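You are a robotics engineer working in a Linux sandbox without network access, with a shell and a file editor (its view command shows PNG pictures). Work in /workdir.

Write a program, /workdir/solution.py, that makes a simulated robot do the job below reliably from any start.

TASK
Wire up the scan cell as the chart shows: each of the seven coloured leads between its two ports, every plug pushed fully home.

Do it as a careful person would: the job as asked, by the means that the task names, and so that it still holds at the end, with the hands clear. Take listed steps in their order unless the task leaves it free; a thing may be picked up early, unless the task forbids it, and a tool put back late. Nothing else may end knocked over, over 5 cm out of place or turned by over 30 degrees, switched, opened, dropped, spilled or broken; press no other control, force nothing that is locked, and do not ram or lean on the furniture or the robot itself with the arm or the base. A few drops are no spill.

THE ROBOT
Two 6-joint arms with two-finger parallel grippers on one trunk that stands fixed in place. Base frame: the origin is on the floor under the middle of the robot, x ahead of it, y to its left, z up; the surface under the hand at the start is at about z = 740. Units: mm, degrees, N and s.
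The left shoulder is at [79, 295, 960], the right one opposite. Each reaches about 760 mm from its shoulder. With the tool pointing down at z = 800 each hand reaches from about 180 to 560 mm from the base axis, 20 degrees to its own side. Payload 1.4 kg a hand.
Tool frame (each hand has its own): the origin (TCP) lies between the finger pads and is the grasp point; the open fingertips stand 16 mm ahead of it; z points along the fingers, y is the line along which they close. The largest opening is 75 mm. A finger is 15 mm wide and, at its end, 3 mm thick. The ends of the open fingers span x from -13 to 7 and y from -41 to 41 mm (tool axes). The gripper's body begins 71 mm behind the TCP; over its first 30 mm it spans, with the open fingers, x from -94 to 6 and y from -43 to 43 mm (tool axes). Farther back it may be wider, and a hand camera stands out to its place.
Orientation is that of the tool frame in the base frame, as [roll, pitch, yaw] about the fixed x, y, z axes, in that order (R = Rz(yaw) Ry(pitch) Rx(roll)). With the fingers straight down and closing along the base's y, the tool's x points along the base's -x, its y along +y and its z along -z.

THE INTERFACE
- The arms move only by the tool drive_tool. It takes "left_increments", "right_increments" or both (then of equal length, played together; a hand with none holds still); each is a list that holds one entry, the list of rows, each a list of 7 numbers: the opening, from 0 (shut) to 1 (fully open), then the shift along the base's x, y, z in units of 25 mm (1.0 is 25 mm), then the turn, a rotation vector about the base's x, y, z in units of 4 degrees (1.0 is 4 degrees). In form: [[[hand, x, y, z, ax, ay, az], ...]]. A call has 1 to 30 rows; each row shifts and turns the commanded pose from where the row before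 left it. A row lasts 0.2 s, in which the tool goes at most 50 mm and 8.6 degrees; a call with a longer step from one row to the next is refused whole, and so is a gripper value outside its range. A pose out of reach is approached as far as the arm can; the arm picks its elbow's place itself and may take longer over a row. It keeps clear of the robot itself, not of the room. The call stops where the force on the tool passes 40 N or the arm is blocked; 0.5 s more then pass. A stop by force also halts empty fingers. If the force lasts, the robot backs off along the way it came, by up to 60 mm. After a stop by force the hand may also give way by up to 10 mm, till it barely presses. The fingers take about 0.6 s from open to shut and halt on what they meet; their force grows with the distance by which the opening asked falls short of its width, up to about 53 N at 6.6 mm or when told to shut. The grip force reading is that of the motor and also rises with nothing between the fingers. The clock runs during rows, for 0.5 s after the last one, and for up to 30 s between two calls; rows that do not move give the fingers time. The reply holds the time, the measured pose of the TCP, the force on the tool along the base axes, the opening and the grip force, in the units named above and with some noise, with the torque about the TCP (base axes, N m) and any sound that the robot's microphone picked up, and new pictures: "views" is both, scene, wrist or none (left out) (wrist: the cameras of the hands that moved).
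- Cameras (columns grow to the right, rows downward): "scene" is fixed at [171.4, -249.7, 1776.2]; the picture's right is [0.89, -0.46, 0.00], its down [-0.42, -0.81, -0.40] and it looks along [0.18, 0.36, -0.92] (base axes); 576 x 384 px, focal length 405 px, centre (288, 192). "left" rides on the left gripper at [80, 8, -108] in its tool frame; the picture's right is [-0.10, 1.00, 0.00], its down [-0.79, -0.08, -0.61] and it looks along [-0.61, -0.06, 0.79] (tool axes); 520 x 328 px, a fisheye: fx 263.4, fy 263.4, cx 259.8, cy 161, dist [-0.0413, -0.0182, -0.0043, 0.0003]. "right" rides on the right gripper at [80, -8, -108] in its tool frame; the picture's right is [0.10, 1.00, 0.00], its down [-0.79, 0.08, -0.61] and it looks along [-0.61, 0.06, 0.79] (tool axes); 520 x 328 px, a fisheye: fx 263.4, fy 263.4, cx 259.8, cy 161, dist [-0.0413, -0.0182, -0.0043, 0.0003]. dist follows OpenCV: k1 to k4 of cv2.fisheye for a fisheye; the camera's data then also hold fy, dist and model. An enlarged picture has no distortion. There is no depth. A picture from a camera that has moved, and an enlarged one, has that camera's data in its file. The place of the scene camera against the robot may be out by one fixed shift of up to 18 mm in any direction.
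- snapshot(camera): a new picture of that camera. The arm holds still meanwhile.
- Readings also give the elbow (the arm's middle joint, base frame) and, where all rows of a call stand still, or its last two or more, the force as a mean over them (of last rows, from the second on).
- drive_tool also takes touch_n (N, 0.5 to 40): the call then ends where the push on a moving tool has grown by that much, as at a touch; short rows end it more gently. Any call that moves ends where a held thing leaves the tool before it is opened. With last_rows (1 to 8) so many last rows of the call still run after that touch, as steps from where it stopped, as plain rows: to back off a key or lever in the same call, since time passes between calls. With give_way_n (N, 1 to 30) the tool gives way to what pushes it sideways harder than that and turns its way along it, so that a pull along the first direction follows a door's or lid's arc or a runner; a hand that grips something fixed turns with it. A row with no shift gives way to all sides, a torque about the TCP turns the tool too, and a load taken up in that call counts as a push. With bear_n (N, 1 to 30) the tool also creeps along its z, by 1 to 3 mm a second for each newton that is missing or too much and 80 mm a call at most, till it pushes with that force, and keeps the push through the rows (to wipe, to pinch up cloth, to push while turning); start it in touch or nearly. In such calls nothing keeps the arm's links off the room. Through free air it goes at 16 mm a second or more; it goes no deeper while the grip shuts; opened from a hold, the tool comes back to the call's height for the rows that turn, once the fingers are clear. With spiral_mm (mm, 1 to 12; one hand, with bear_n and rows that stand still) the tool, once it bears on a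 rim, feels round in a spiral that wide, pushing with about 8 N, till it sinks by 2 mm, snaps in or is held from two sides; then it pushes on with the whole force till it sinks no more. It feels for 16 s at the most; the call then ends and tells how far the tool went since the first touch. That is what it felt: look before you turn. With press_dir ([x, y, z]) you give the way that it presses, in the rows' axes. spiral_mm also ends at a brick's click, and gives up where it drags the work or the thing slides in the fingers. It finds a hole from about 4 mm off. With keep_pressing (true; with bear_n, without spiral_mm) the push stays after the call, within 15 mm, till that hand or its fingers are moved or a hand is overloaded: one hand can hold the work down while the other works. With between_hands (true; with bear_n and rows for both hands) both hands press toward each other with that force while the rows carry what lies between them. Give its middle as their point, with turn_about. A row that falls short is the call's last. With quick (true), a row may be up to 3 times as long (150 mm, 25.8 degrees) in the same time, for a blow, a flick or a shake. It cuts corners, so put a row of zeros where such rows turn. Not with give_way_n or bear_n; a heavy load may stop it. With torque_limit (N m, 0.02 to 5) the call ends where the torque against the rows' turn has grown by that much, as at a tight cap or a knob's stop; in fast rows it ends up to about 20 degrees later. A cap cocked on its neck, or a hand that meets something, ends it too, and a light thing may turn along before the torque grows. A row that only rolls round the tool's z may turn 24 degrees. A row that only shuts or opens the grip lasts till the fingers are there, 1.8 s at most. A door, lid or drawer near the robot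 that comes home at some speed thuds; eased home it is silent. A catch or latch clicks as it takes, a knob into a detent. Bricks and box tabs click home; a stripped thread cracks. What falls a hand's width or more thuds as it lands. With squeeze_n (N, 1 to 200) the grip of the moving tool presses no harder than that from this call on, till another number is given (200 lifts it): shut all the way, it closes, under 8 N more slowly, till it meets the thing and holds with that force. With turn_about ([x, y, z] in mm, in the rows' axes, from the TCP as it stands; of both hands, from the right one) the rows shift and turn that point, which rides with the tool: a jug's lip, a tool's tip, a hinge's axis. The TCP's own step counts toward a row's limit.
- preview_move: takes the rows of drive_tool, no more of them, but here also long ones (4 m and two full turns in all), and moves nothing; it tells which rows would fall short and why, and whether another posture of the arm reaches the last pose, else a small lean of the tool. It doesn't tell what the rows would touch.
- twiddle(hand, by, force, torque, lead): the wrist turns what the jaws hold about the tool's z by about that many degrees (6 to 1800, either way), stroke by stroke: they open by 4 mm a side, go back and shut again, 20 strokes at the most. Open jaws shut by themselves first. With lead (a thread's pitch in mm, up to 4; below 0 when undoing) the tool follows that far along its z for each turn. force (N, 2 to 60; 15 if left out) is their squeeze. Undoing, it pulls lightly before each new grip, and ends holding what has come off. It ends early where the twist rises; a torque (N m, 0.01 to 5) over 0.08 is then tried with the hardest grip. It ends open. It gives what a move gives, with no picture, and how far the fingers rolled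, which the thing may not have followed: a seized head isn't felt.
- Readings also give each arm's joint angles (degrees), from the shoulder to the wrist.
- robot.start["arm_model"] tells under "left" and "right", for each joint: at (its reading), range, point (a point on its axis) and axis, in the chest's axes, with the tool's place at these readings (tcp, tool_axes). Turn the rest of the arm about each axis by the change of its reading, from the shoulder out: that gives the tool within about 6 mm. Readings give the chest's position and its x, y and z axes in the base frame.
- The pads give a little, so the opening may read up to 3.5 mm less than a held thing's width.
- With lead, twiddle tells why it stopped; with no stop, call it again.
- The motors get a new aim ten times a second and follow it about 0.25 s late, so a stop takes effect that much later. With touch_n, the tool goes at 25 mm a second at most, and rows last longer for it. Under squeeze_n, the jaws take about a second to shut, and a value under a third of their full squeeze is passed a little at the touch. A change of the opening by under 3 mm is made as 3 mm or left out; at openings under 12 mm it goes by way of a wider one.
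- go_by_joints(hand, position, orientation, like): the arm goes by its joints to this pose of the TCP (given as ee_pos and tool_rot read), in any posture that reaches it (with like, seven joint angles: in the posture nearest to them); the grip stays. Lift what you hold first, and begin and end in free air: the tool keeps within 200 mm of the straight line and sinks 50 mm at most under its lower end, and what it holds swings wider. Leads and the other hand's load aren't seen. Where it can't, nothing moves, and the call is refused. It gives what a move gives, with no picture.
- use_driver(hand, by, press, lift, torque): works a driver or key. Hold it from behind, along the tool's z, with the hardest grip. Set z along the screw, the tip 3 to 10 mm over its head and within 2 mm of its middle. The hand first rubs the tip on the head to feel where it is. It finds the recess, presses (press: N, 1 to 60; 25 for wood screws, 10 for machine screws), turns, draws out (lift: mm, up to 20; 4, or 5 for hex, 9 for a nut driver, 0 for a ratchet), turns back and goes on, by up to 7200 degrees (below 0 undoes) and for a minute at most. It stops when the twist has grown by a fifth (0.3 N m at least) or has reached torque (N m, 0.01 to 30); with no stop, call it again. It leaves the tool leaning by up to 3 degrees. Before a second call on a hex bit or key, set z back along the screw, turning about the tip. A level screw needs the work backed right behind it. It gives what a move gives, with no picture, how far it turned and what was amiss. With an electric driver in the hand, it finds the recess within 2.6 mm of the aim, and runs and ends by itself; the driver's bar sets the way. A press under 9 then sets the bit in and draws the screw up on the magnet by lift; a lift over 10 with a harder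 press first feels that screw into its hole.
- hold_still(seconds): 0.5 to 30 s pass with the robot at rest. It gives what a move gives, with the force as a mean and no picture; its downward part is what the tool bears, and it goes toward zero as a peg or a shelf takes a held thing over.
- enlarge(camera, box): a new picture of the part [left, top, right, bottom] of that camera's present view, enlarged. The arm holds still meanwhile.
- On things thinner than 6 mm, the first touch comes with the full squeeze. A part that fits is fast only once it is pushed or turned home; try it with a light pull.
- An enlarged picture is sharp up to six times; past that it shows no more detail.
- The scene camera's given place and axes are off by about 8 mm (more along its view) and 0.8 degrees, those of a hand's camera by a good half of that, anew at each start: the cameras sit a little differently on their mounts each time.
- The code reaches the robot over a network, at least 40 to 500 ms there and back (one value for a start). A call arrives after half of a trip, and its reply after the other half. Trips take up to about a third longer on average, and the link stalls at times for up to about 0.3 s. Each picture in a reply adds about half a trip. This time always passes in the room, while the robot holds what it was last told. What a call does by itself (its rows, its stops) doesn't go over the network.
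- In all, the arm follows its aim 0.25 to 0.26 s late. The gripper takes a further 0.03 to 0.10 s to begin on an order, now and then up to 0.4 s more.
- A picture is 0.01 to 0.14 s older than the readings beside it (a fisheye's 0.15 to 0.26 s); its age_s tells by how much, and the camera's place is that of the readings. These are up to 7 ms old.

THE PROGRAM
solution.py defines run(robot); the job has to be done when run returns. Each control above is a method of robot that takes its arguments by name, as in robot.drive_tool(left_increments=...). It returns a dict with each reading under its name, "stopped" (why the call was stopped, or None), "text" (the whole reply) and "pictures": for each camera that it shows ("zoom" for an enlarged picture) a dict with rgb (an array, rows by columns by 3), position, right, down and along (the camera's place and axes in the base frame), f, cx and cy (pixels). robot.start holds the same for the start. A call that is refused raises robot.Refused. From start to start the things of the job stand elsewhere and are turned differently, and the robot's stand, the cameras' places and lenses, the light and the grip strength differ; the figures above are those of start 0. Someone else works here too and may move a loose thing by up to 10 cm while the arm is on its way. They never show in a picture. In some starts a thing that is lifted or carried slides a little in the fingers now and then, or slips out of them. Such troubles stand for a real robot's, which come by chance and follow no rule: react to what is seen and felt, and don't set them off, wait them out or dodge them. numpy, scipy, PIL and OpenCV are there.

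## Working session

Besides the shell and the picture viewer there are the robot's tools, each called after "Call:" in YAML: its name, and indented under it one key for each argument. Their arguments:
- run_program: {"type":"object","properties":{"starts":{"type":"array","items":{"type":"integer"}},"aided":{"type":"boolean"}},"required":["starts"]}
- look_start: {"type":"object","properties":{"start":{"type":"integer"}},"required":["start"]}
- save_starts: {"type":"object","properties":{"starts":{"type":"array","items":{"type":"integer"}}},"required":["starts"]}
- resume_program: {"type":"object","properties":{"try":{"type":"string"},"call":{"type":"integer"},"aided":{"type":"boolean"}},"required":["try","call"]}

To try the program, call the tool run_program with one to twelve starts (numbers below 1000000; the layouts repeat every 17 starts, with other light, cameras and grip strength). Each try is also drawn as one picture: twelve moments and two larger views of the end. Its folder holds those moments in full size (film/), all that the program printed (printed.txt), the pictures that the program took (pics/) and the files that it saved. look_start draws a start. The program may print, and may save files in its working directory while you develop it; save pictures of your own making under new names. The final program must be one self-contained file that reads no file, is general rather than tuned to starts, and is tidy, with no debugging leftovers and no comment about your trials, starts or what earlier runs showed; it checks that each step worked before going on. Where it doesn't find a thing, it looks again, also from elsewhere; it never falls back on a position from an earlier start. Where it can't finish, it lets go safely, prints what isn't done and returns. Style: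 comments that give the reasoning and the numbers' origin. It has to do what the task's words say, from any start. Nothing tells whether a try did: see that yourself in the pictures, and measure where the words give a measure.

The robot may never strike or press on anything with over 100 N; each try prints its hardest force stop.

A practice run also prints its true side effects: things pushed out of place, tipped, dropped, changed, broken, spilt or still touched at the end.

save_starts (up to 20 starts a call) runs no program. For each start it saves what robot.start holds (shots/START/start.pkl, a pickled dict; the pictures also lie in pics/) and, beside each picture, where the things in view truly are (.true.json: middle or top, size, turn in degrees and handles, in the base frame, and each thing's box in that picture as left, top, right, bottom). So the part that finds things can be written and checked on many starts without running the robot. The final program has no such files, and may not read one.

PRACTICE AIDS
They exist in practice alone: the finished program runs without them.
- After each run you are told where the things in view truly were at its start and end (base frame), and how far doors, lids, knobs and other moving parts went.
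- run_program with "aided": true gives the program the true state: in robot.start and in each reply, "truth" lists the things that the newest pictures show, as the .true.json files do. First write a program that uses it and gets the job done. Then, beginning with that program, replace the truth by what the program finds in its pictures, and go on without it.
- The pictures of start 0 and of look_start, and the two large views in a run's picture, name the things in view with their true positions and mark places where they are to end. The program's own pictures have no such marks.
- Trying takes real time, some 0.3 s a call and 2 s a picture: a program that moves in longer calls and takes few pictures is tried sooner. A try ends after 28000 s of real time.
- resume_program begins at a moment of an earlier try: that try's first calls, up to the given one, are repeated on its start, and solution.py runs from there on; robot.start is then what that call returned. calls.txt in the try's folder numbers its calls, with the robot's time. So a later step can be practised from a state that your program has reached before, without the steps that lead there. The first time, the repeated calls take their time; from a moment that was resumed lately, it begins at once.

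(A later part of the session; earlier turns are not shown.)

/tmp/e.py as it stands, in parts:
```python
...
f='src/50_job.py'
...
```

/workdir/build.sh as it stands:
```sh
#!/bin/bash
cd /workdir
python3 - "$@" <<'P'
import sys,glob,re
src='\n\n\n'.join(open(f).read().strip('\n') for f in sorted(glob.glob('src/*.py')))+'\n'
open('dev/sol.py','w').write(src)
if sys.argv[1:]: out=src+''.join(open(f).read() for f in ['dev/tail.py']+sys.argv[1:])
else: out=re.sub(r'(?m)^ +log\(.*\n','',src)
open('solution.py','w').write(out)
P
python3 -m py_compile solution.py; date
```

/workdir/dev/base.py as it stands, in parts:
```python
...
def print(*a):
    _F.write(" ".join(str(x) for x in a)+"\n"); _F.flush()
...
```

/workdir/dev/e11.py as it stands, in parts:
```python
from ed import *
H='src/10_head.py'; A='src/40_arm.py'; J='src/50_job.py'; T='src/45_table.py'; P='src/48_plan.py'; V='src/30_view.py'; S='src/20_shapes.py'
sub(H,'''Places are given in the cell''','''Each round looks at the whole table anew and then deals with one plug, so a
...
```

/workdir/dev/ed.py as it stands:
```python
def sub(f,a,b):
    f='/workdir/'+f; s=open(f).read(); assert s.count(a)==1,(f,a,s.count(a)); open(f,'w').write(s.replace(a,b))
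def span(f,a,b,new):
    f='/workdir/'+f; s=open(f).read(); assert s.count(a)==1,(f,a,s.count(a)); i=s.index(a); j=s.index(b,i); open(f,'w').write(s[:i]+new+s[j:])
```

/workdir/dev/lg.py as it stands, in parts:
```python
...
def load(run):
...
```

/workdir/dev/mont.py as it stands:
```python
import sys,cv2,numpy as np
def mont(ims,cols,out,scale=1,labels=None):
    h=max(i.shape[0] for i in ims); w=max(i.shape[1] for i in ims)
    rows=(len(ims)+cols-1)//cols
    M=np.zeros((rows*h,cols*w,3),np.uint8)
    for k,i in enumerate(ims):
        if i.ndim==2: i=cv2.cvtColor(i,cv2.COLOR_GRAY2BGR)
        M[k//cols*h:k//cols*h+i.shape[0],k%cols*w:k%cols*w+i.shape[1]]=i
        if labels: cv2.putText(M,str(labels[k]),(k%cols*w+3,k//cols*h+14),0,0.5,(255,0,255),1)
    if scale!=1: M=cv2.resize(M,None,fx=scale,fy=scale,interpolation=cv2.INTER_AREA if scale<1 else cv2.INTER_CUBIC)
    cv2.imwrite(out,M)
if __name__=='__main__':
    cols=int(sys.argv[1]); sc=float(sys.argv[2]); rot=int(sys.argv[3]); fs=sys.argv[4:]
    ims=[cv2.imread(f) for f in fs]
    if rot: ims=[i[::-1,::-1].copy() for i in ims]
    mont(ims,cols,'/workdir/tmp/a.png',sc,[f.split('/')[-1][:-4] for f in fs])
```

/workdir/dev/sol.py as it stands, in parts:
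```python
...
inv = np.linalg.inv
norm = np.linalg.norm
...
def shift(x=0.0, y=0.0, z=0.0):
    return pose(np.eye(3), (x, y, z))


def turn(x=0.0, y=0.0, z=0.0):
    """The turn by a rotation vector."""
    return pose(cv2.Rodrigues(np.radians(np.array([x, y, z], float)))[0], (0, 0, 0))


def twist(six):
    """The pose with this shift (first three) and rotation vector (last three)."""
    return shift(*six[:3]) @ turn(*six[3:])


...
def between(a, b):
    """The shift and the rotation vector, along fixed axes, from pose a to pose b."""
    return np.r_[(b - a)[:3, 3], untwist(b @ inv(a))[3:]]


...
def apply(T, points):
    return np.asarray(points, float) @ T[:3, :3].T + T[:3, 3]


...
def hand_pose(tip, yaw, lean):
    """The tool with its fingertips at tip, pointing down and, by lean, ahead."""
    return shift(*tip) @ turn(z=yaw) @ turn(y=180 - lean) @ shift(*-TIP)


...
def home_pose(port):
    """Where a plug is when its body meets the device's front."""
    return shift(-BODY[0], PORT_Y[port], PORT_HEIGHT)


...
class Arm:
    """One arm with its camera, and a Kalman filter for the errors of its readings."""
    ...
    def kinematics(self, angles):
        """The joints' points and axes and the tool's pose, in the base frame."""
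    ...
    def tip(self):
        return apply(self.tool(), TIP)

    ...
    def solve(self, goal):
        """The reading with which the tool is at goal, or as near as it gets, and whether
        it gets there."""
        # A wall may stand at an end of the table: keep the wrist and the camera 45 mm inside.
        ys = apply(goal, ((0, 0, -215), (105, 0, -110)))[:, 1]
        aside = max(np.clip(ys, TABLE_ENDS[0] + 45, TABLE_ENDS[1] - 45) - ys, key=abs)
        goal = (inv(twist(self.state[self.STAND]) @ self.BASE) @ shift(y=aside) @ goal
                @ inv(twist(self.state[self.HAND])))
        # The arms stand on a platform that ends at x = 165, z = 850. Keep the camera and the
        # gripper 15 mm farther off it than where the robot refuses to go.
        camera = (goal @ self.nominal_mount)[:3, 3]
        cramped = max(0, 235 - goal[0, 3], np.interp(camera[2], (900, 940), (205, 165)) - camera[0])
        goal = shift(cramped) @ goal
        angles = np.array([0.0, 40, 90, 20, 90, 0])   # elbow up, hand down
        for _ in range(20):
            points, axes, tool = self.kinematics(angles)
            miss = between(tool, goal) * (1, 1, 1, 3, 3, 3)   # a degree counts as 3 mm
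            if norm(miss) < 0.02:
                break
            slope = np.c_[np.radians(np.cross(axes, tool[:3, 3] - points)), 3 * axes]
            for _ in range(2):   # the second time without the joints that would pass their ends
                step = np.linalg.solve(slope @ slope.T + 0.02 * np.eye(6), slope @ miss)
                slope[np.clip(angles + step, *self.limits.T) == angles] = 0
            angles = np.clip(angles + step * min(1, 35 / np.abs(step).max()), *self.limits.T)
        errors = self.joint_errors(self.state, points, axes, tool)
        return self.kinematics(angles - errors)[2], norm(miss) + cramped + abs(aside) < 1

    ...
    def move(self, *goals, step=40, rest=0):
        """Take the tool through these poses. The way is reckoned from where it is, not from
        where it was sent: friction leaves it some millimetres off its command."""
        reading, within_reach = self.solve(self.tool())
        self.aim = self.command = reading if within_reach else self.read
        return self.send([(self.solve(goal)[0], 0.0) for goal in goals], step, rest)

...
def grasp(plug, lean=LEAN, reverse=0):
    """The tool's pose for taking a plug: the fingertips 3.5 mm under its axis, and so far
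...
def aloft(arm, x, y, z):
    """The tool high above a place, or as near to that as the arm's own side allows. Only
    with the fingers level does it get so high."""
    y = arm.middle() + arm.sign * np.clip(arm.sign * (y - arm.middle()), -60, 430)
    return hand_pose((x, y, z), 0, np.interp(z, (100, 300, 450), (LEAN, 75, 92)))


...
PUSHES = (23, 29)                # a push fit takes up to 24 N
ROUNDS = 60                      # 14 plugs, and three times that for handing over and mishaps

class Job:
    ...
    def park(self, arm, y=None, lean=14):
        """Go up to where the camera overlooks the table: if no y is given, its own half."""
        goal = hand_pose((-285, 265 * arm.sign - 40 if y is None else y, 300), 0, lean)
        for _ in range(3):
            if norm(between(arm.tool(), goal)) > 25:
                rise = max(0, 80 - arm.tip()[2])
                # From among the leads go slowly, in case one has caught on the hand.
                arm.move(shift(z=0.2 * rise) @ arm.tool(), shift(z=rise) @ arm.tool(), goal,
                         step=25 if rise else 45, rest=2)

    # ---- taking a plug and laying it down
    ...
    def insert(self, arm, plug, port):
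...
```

View /workdir/tmp/a.png

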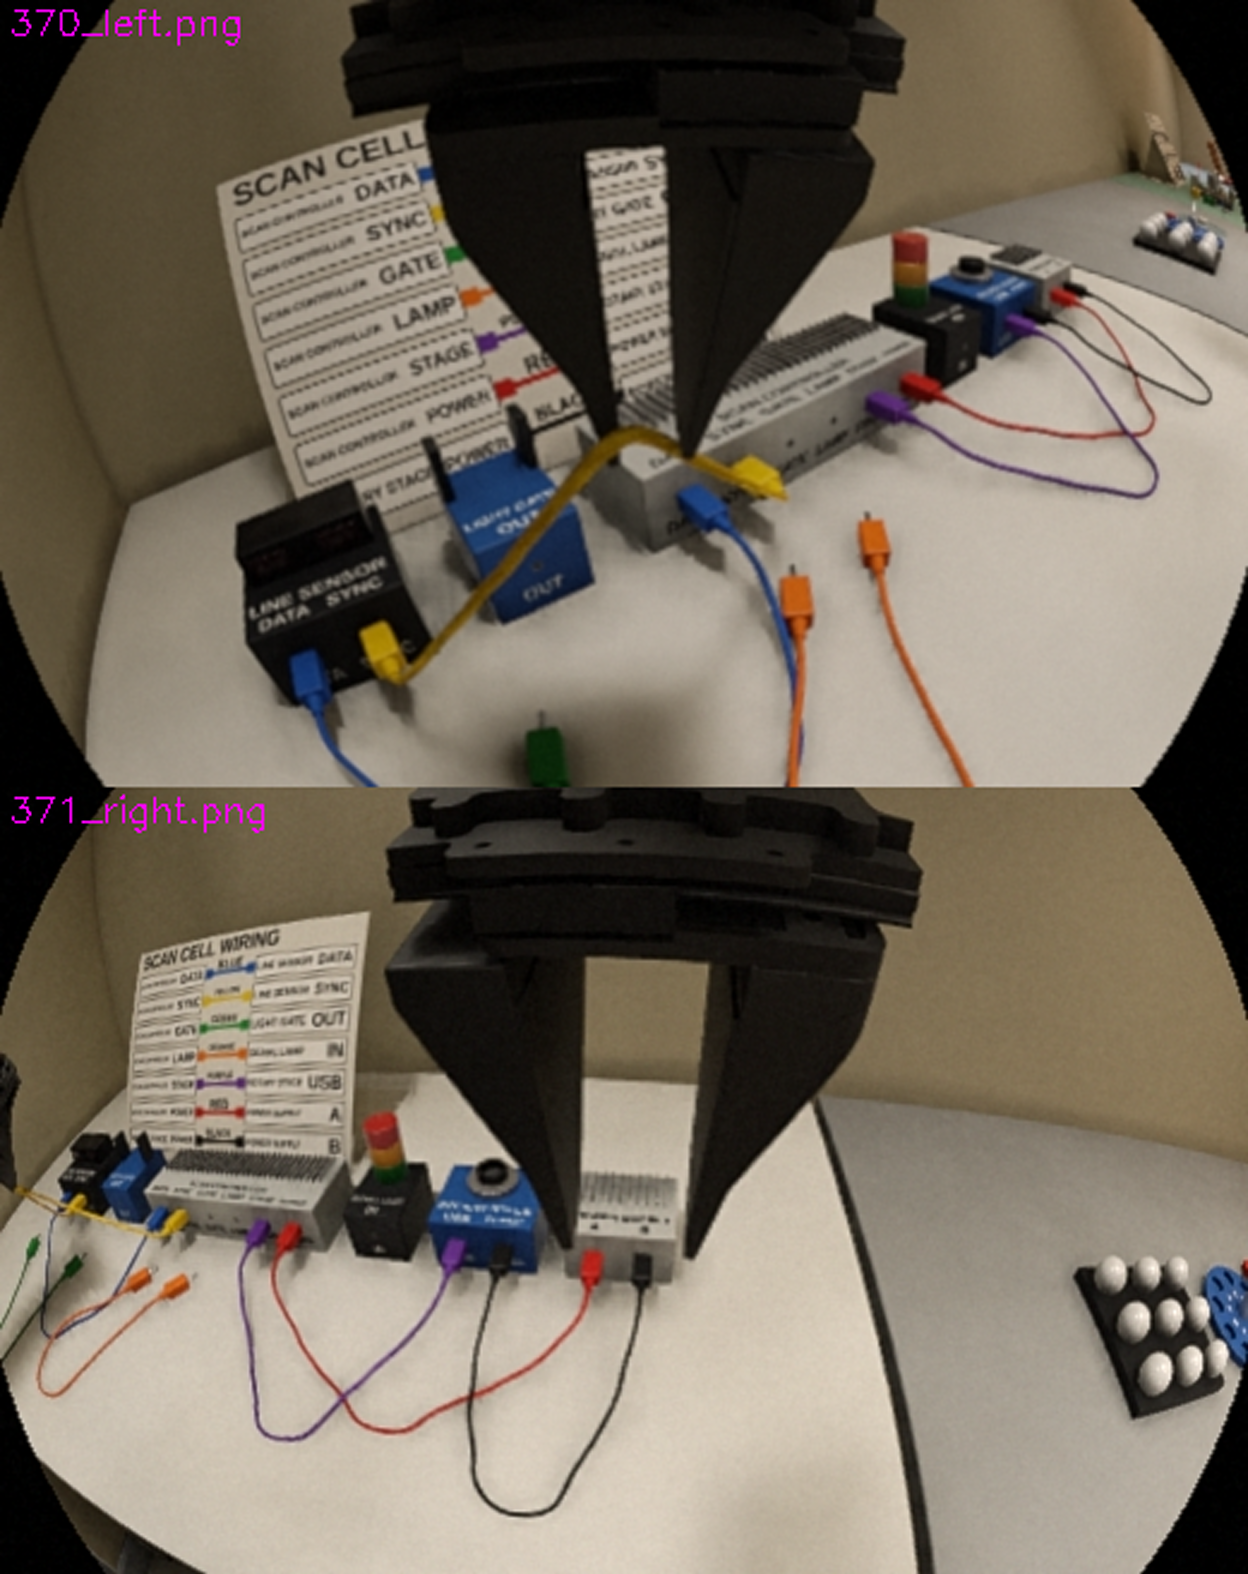

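```bash
cd /workdir/dev && cat > s1.py <<'P'
import pickle,numpy as np,sol
from sol import *
np.set_printoptions(precision=1,suppress=True)
class R: start=pickle.load(open('/workdir/shots/0/start.pkl','rb'))
for side in ('left','right'):
  arm=Arm(R,side)
  for by in (40,30,20,10,0):
    arm.state[1]=-80-by*arm.sign
    row=[]
    for x,lean in ((-70,8),(-80,12),(-90,16)):
        g=hand_pose((x,-80,115),0,lean)
        T,ok=arm.solve(g)
        T=twist(arm.state[:6])@arm.BASE@T
        cam=(g@arm.nominal_mount)
        p=apply(inv(cam),home_pose(("SCAN CONTROLLER","POWER"))[:3,3])
        row.append(f'{ok} {norm(between(g,T)):.0f} dist {norm(p):.0f} ang {np.degrees(np.arctan2(p[1],p[2])):.0f}')
    print(side,by,row)
P
python3 s1.py
```

```text
left 40 ['False 7 dist 246 ang -9', 'True 0 dist 252 ang -9', 'True 0 dist 258 ang -9']
left 30 ['False 9 dist 246 ang -9', 'True 0 dist 252 ang -9', 'True 0 dist 258 ang -9']
left 20 ['False 10 dist 246 ang -9', 'False 2 dist 252 ang -9', 'True 0 dist 258 ang -9']
left 10 ['False 78 dist 246 ang -9', 'False 4 dist 252 ang -9', 'True 0 dist 258 ang -9']
left 0 ['False 83 dist 246 ang -9', 'False 6 dist 252 ang -9', 'True 0 dist 258 ang -9']
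right 40 ['False 7 dist 245 ang -9', 'True 0 dist 251 ang -9', 'True 0 dist 258 ang -9']
right 30 ['False 9 dist 245 ang -9', 'True 0 dist 251 ang -9', 'True 0 dist 258 ang -9']
right 20 ['False 10 dist 245 ang -9', 'False 2 dist 251 ang -9', 'True 0 dist 258 ang -9']
right 10 ['False 78 dist 245 ang -9', 'False 4 dist 251 ang -9', 'True 0 dist 258 ang -9']
right 0 ['False 83 dist 245 ang -9', 'False 6 dist 251 ang -9', 'True 0 dist 258 ang -9']
```

```bash
cd /workdir/dev && cat > s2.py <<'P'
import pickle,numpy as np,sol
from sol import *
np.set_printoptions(precision=1,suppress=True,linewidth=200)
class R: start=pickle.load(open('/workdir/shots/0/start.pkl','rb'))
def seq(self,goal,damp=0.0,n=20):
    goal=inv(twist(self.state[:6])@self.BASE)@goal
    angles=np.array([0.0,40,90,20,90,0]); out=[]
    for _ in range(n):
        points,axes,tool=self.kinematics(angles)
        miss=between(tool,goal)*(1,1,1,3,3,3); out.append((norm(miss),angles))
        if norm(miss)<0.02: return out
        slope=np.c_[np.radians(np.cross(axes,tool[:3,3]-points)),3*axes]
        for _ in range(2):
            step=np.linalg.solve(slope@slope.T+(0.02+damp*norm(miss))*np.eye(6),slope@miss)
            slope[np.clip(angles+step,*self.limits.T)==angles]=0
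        angles=np.clip(angles+step*min(1,35/np.abs(step).max()),*self.limits.T)
    out.append((norm(between(self.kinematics(angles)[2],goal)*(1,1,1,3,3,3)),angles))
    return out
arm=Arm(R,'left'); arm.state[1]=-85; print(arm.limits.T)
for m,a in seq(arm,hand_pose((-70,-80,115),0,8))[:12]: print(round(m,1),a)
rng=np.random.default_rng(0)
sets={'hover':[shift(rng.uniform(-230,-15),rng.uniform(-200,480))@turn(z=rng.normal(0,40))@hand_pose((-25,0,rng.choice([70,115])),0,rng.choice([32,32,32,10,-10])) for _ in range(400)],
 'grasp':[grasp(shift(rng.uniform(-230,-15),rng.uniform(-250,480),6.5)@turn(z=rng.normal(0,50)),rng.choice([32,32,10,-10])) for _ in range(400)],
 'aloft':[aloft(arm,rng.uniform(-220,-90),rng.uniform(-200,400),rng.uniform(200,550)) for _ in range(400)]}
for name,goals in sets.items():
    base=[seq(arm,g) for g in goals]
    last=np.array([s[-1][0] for s in base]); best=np.array([min(m for m,_ in s) for s in base])
    print(name,'unreachable',(last>1).sum(),'last>best+10:',(last>best+10).sum(),'max excess %.0f'%(last-best).max())
    for d in (0.003,0.01,0.02,0.05):
        S=[seq(arm,g,d) for g in goals]; l=np.array([s[-1][0] for s in S])
        print('   damp',d,'lost',((l>1)&(last<1)).sum(),'gained',((l<1)&(last>1)).sum(),'worse than best+3:',(l>best+3).sum(),'max %.0f'%(l-best).max(),'iters %.1f vs %.1f'%(np.mean([len(s) for s in S]),np.mean([len(s) for s in base])))
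P
python3 s2.py
```

```text
[[-144.  -84.   42.  -84.    6. -114.]
 [ 169.  114.  171.   84.  174.  114.]]
313.4 [ 0. 40. 90. 20. 90.  0.]
107.2 [ 32.7  36.9  77.3  55.  106.3  28.3]
35.2 [33.1 58.9 42.3 71.9 96.1 32.7]
177.0 [33.  73.6 42.  84.  94.3 32.8]
88.5 [33.3 53.1 42.  84.  95.2 36.1]
85.3 [33.7 56.3 42.  84.  96.1 37.9]
85.2 [33.8 55.8 42.  84.  96.4 38.2]
85.2 [33.8 55.8 42.  84.  96.4 38.3]
85.2 [33.8 55.8 42.  84.  96.5 38.3]
85.2 [33.8 55.8 42.  84.  96.5 38.3]
85.2 [33.8 55.8 42.  84.  96.5 38.3]
85.2 [33.8 55.8 42.  84.  96.5 38.3]
hover unreachable 78 last>best+10: 1 max excess 37
   damp 0.003 lost 0 gained 0 worse than best+3: 5 max 47 iters 8.4 vs 8.4
   damp 0.01 lost 0 gained 0 worse than best+3: 3 max 28 iters 8.6 vs 8.4
   damp 0.02 lost 0 gained 0 worse than best+3: 0 max 3 iters 9.1 vs 8.4
   damp 0.05 lost 0 gained 0 worse than best+3: 0 max 3 iters 10.4 vs 8.4
grasp unreachable 94 last>best+10: 2 max excess 32
   damp 0.003 lost 0 gained 0 worse than best+3: 0 max 0 iters 9.1 vs 9.1
   damp 0.01 lost 0 gained 0 worse than best+3: 0 max 0 iters 9.5 vs 9.1
   damp 0.02 lost 0 gained 0 worse than best+3: 0 max 0 iters 9.9 vs 9.1
   damp 0.05 lost 0 gained 0 worse than best+3: 0 max 0 iters 11.2 vs 9.1
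aloft unreachable 0 last>best+10: 0 max excess 0
   damp 0.003 lost 0 gained 0 worse than best+3: 0 max 0 iters 6.3 vs 6.6
   damp 0.01 lost 0 gained 0 worse than best+3: 0 max 0 iters 6.9 vs 6.6
   damp 0.02 lost 0 gained 0 worse than best+3: 0 max 0 iters 7.7 vs 6.6
   damp 0.05 lost 0 gained 0 worse than best+3: 0 max 0 iters 10.0 vs 6.6
```

```bash
cd /workdir/dev && python3 - <<'P'
from ed import *
sub('src/40_arm.py','''            for _ in range(2):   # the second time without the joints that would pass their ends
                step = np.linalg.solve(slope @ slope.T + 0.02 * np.eye(6), slope @ miss)
''','''            # Damp long steps: they could throw two joints onto their ends, where both would stay.
            damping = 0.03 * (1 + norm(miss)) * np.eye(6)
            for _ in range(2):   # the second time without the joints that would pass their ends
                step = np.linalg.solve(slope @ slope.T + damping, slope @ miss)
''')
sub('src/50_job.py','''        for _ in range(3):
            if norm(between(arm.tool(), goal)) > 25:
                rise = max(0, 80 - arm.tip()[2])
                # From among the leads go slowly, in case one has caught on the hand.
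                arm.move(shift(z=0.2 * rise) @ arm.tool(), shift(z=rise) @ arm.tool(), goal,
                         step=25 if rise else 45, rest=2)
''','''        # From among the leads go slowly, in case one has caught on the hand, and after a stop
        # more slowly still: the pull goes on growing for the 0.25 s that a stop takes.
        for step in (20 if arm.tip()[2] < 80 else 45, 10, 10):
            if norm(between(arm.tool(), goal)) > 25:
                rise = max(0, 80 - arm.tip()[2])
                arm.move(shift(z=0.2 * rise) @ arm.tool(), shift(z=rise) @ arm.tool(), goal,
                         step=step, rest=2)
''')
sub('src/50_job.py','''ROUNDS = 60                      # 14 plugs, and three times that for handing over and mishaps''','''ROUNDS = 70                      # 14 plugs, and four times that for handing over and mishaps''')
P
cd .. && bash build.sh && cd dev && cat > s3.py <<'P'
import pickle,numpy as np,sys,sol
sys.path.insert(0,'/workdir/old')
import solution_v11 as old
from sol import *
rng=np.random.default_rng(1)
class R: start=pickle.load(open('/workdir/shots/0/start.pkl','rb'))
for side in ('left','right'):
    a,b=Arm(R,side),old.Arm(R,side); s=a.sign
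    def ev(arm,g):
        T,ok=arm.solve(g); return ok,norm(between(g,twist(arm.state[:6])@arm.BASE@T)*(1,1,1,3,3,3))
    gens={'hover':lambda m:shift(rng.uniform(-300,-15),m+s*rng.uniform(-170,560))@turn(z=rng.normal(0,60))@hand_pose((-25,0,rng.choice([70,115])),0,rng.choice([32,32,32,10,-10])),
     'grasp':lambda m:grasp(shift(rng.uniform(-300,-15),m+s*rng.uniform(-200,560),6.5)@turn(z=rng.uniform(-180,180)),rng.choice([32,32,10,-10])),
     'roll':lambda m:shift(rng.uniform(-200,-60),m+s*rng.uniform(-100,500),12)@turn(z=rng.normal(0,40))@turn(x=rng.choice([-52,52]))@grasp(np.eye(4)),
     'port':lambda m:grasp(shift(-13,m+s*rng.uniform(-60,500),31.5),33.5+rng.normal(0,3)),
     'verify':lambda m:hand_pose((-70,m+s*rng.uniform(0,60),115),0,8),
     'park':lambda m:hand_pose((-285,m+s*rng.uniform(150,420),300),0,rng.choice([14,-12,-5])),
     'aloft':lambda m:aloft(a,rng.uniform(-260,-90),m+s*rng.uniform(-100,500),rng.uniform(200,550))}
    for name,gen in gens.items():
        r=[]
        for _ in range(1200 if name in('hover','grasp') else 400):
            a.state[0]=b.state[0]=rng.normal(0,6); a.state[1]=b.state[1]=m=rng.uniform(-145,55)
            g=gen(m); r.append((*ev(a,g),*ev(b,g)))
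        r=np.array(r,float)
        print(side,name,'reach new/old',int(r[:,0].sum()),int(r[:,2].sum()),'lost',int((r[:,0]<r[:,2]).sum()),'gained',int((r[:,0]>r[:,2]).sum()),'better>10',(r[:,1]<r[:,3]-10).sum(),'worse>10',(r[:,1]>r[:,3]+10).sum(), 'max new %.0f'%r[:,1].max())
P
python3 s3.py
```

```text
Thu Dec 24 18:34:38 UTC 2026
left hover reach new/old 719 719 lost 0 gained 0 better>10 61 worse>10 0 max new 310
left grasp reach new/old 524 524 lost 0 gained 0 better>10 72 worse>10 0 max new 316
left roll reach new/old 267 267 lost 0 gained 0 better>10 20 worse>10 0 max new 226
left port reach new/old 383 383 lost 0 gained 0 better>10 0 worse>10 0 max new 38
left verify reach new/old 4 4 lost 0 gained 0 better>10 31 worse>10 0 max new 27
left park reach new/old 112 112 lost 0 gained 0 better>10 0 worse>10 0 max new 51
left aloft reach new/old 395 395 lost 0 gained 0 better>10 0 worse>10 0 max new 7
right hover reach new/old 736 736 lost 0 gained 0 better>10 62 worse>10 0 max new 232
right grasp reach new/old 517 517 lost 0 gained 0 better>10 80 worse>10 0 max new 310
right roll reach new/old 250 250 lost 0 gained 0 better>10 19 worse>10 0 max new 178
right port reach new/old 384 384 lost 0 gained 0 better>10 0 worse>10 0 max new 44
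right verify reach new/old 3 3 lost 0 gained 0 better>10 33 worse>10 0 max new 29
right park reach new/old 120 120 lost 0 gained 0 better>10 0 worse>10 0 max new 51
right aloft reach new/old 393 393 lost 0 gained 0 better>10 0 worse>10 0 max new 10
```

```bash
cd /workdir && cp -r src old/src_v12 && cp solution.py old/solution_v12.py && diff old/solution_v11.py solution.py; awk 'length>100' solution.py | wc -l; cd dev; python3 - <<'P'
import glob,cv2
from mont import mont
ims=[];lab=[]
for r in ('035_start174','035_start176'):
    fs=sorted(glob.glob(f'/workdir/runs/{r}/pics/*_zoom.png'),key=lambda f:int(f.split('/')[-1].split('_')[0]))
    for i,(x0,y0,w) in ((-4,(270,0,160)),(-5,(360,80,160)),(-10,(60,60,200))):
        im=cv2.imread(fs[i])[::-1,::-1]
        ims.append(cv2.resize(cv2.convertScaleAbs(im[y0:y0+w,x0:x0+w],alpha=1.6),(440,440),interpolation=cv2.INTER_CUBIC)); lab.append(r[9:]+' '+str(i))
mont(ims,3,'/workdir/tmp/a.png',0.85,lab)
P
```

```text
875a876,877
>             # Damp long steps: they could throw two joints onto their ends, where both would stay.
>             damping = 0.03 * (1 + norm(miss)) * np.eye(6)
877c879
<                 step = np.linalg.solve(slope @ slope.T + 0.02 * np.eye(6), slope @ miss)
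---
>                 step = np.linalg.solve(slope @ slope.T + damping, slope @ miss)
1539c1541
< ROUNDS = 60                      # 14 plugs, and three times that for handing over and mishaps
---
> ROUNDS = 70                      # 14 plugs, and four times that for handing over and mishaps
1603c1605,1607
<         for _ in range(3):
---
>         # From among the leads go slowly, in case one has caught on the hand, and after a stop
>         # more slowly still: the pull goes on growing for the 0.25 s that a stop takes.
>         for step in (20 if arm.tip()[2] < 80 else 45, 10, 10):
1606d1609
<                 # From among the leads go slowly, in case one has caught on the hand.
1608c1611
<                          step=25 if rise else 45, rest=2)
---
>                          step=step, rest=2)
0
```

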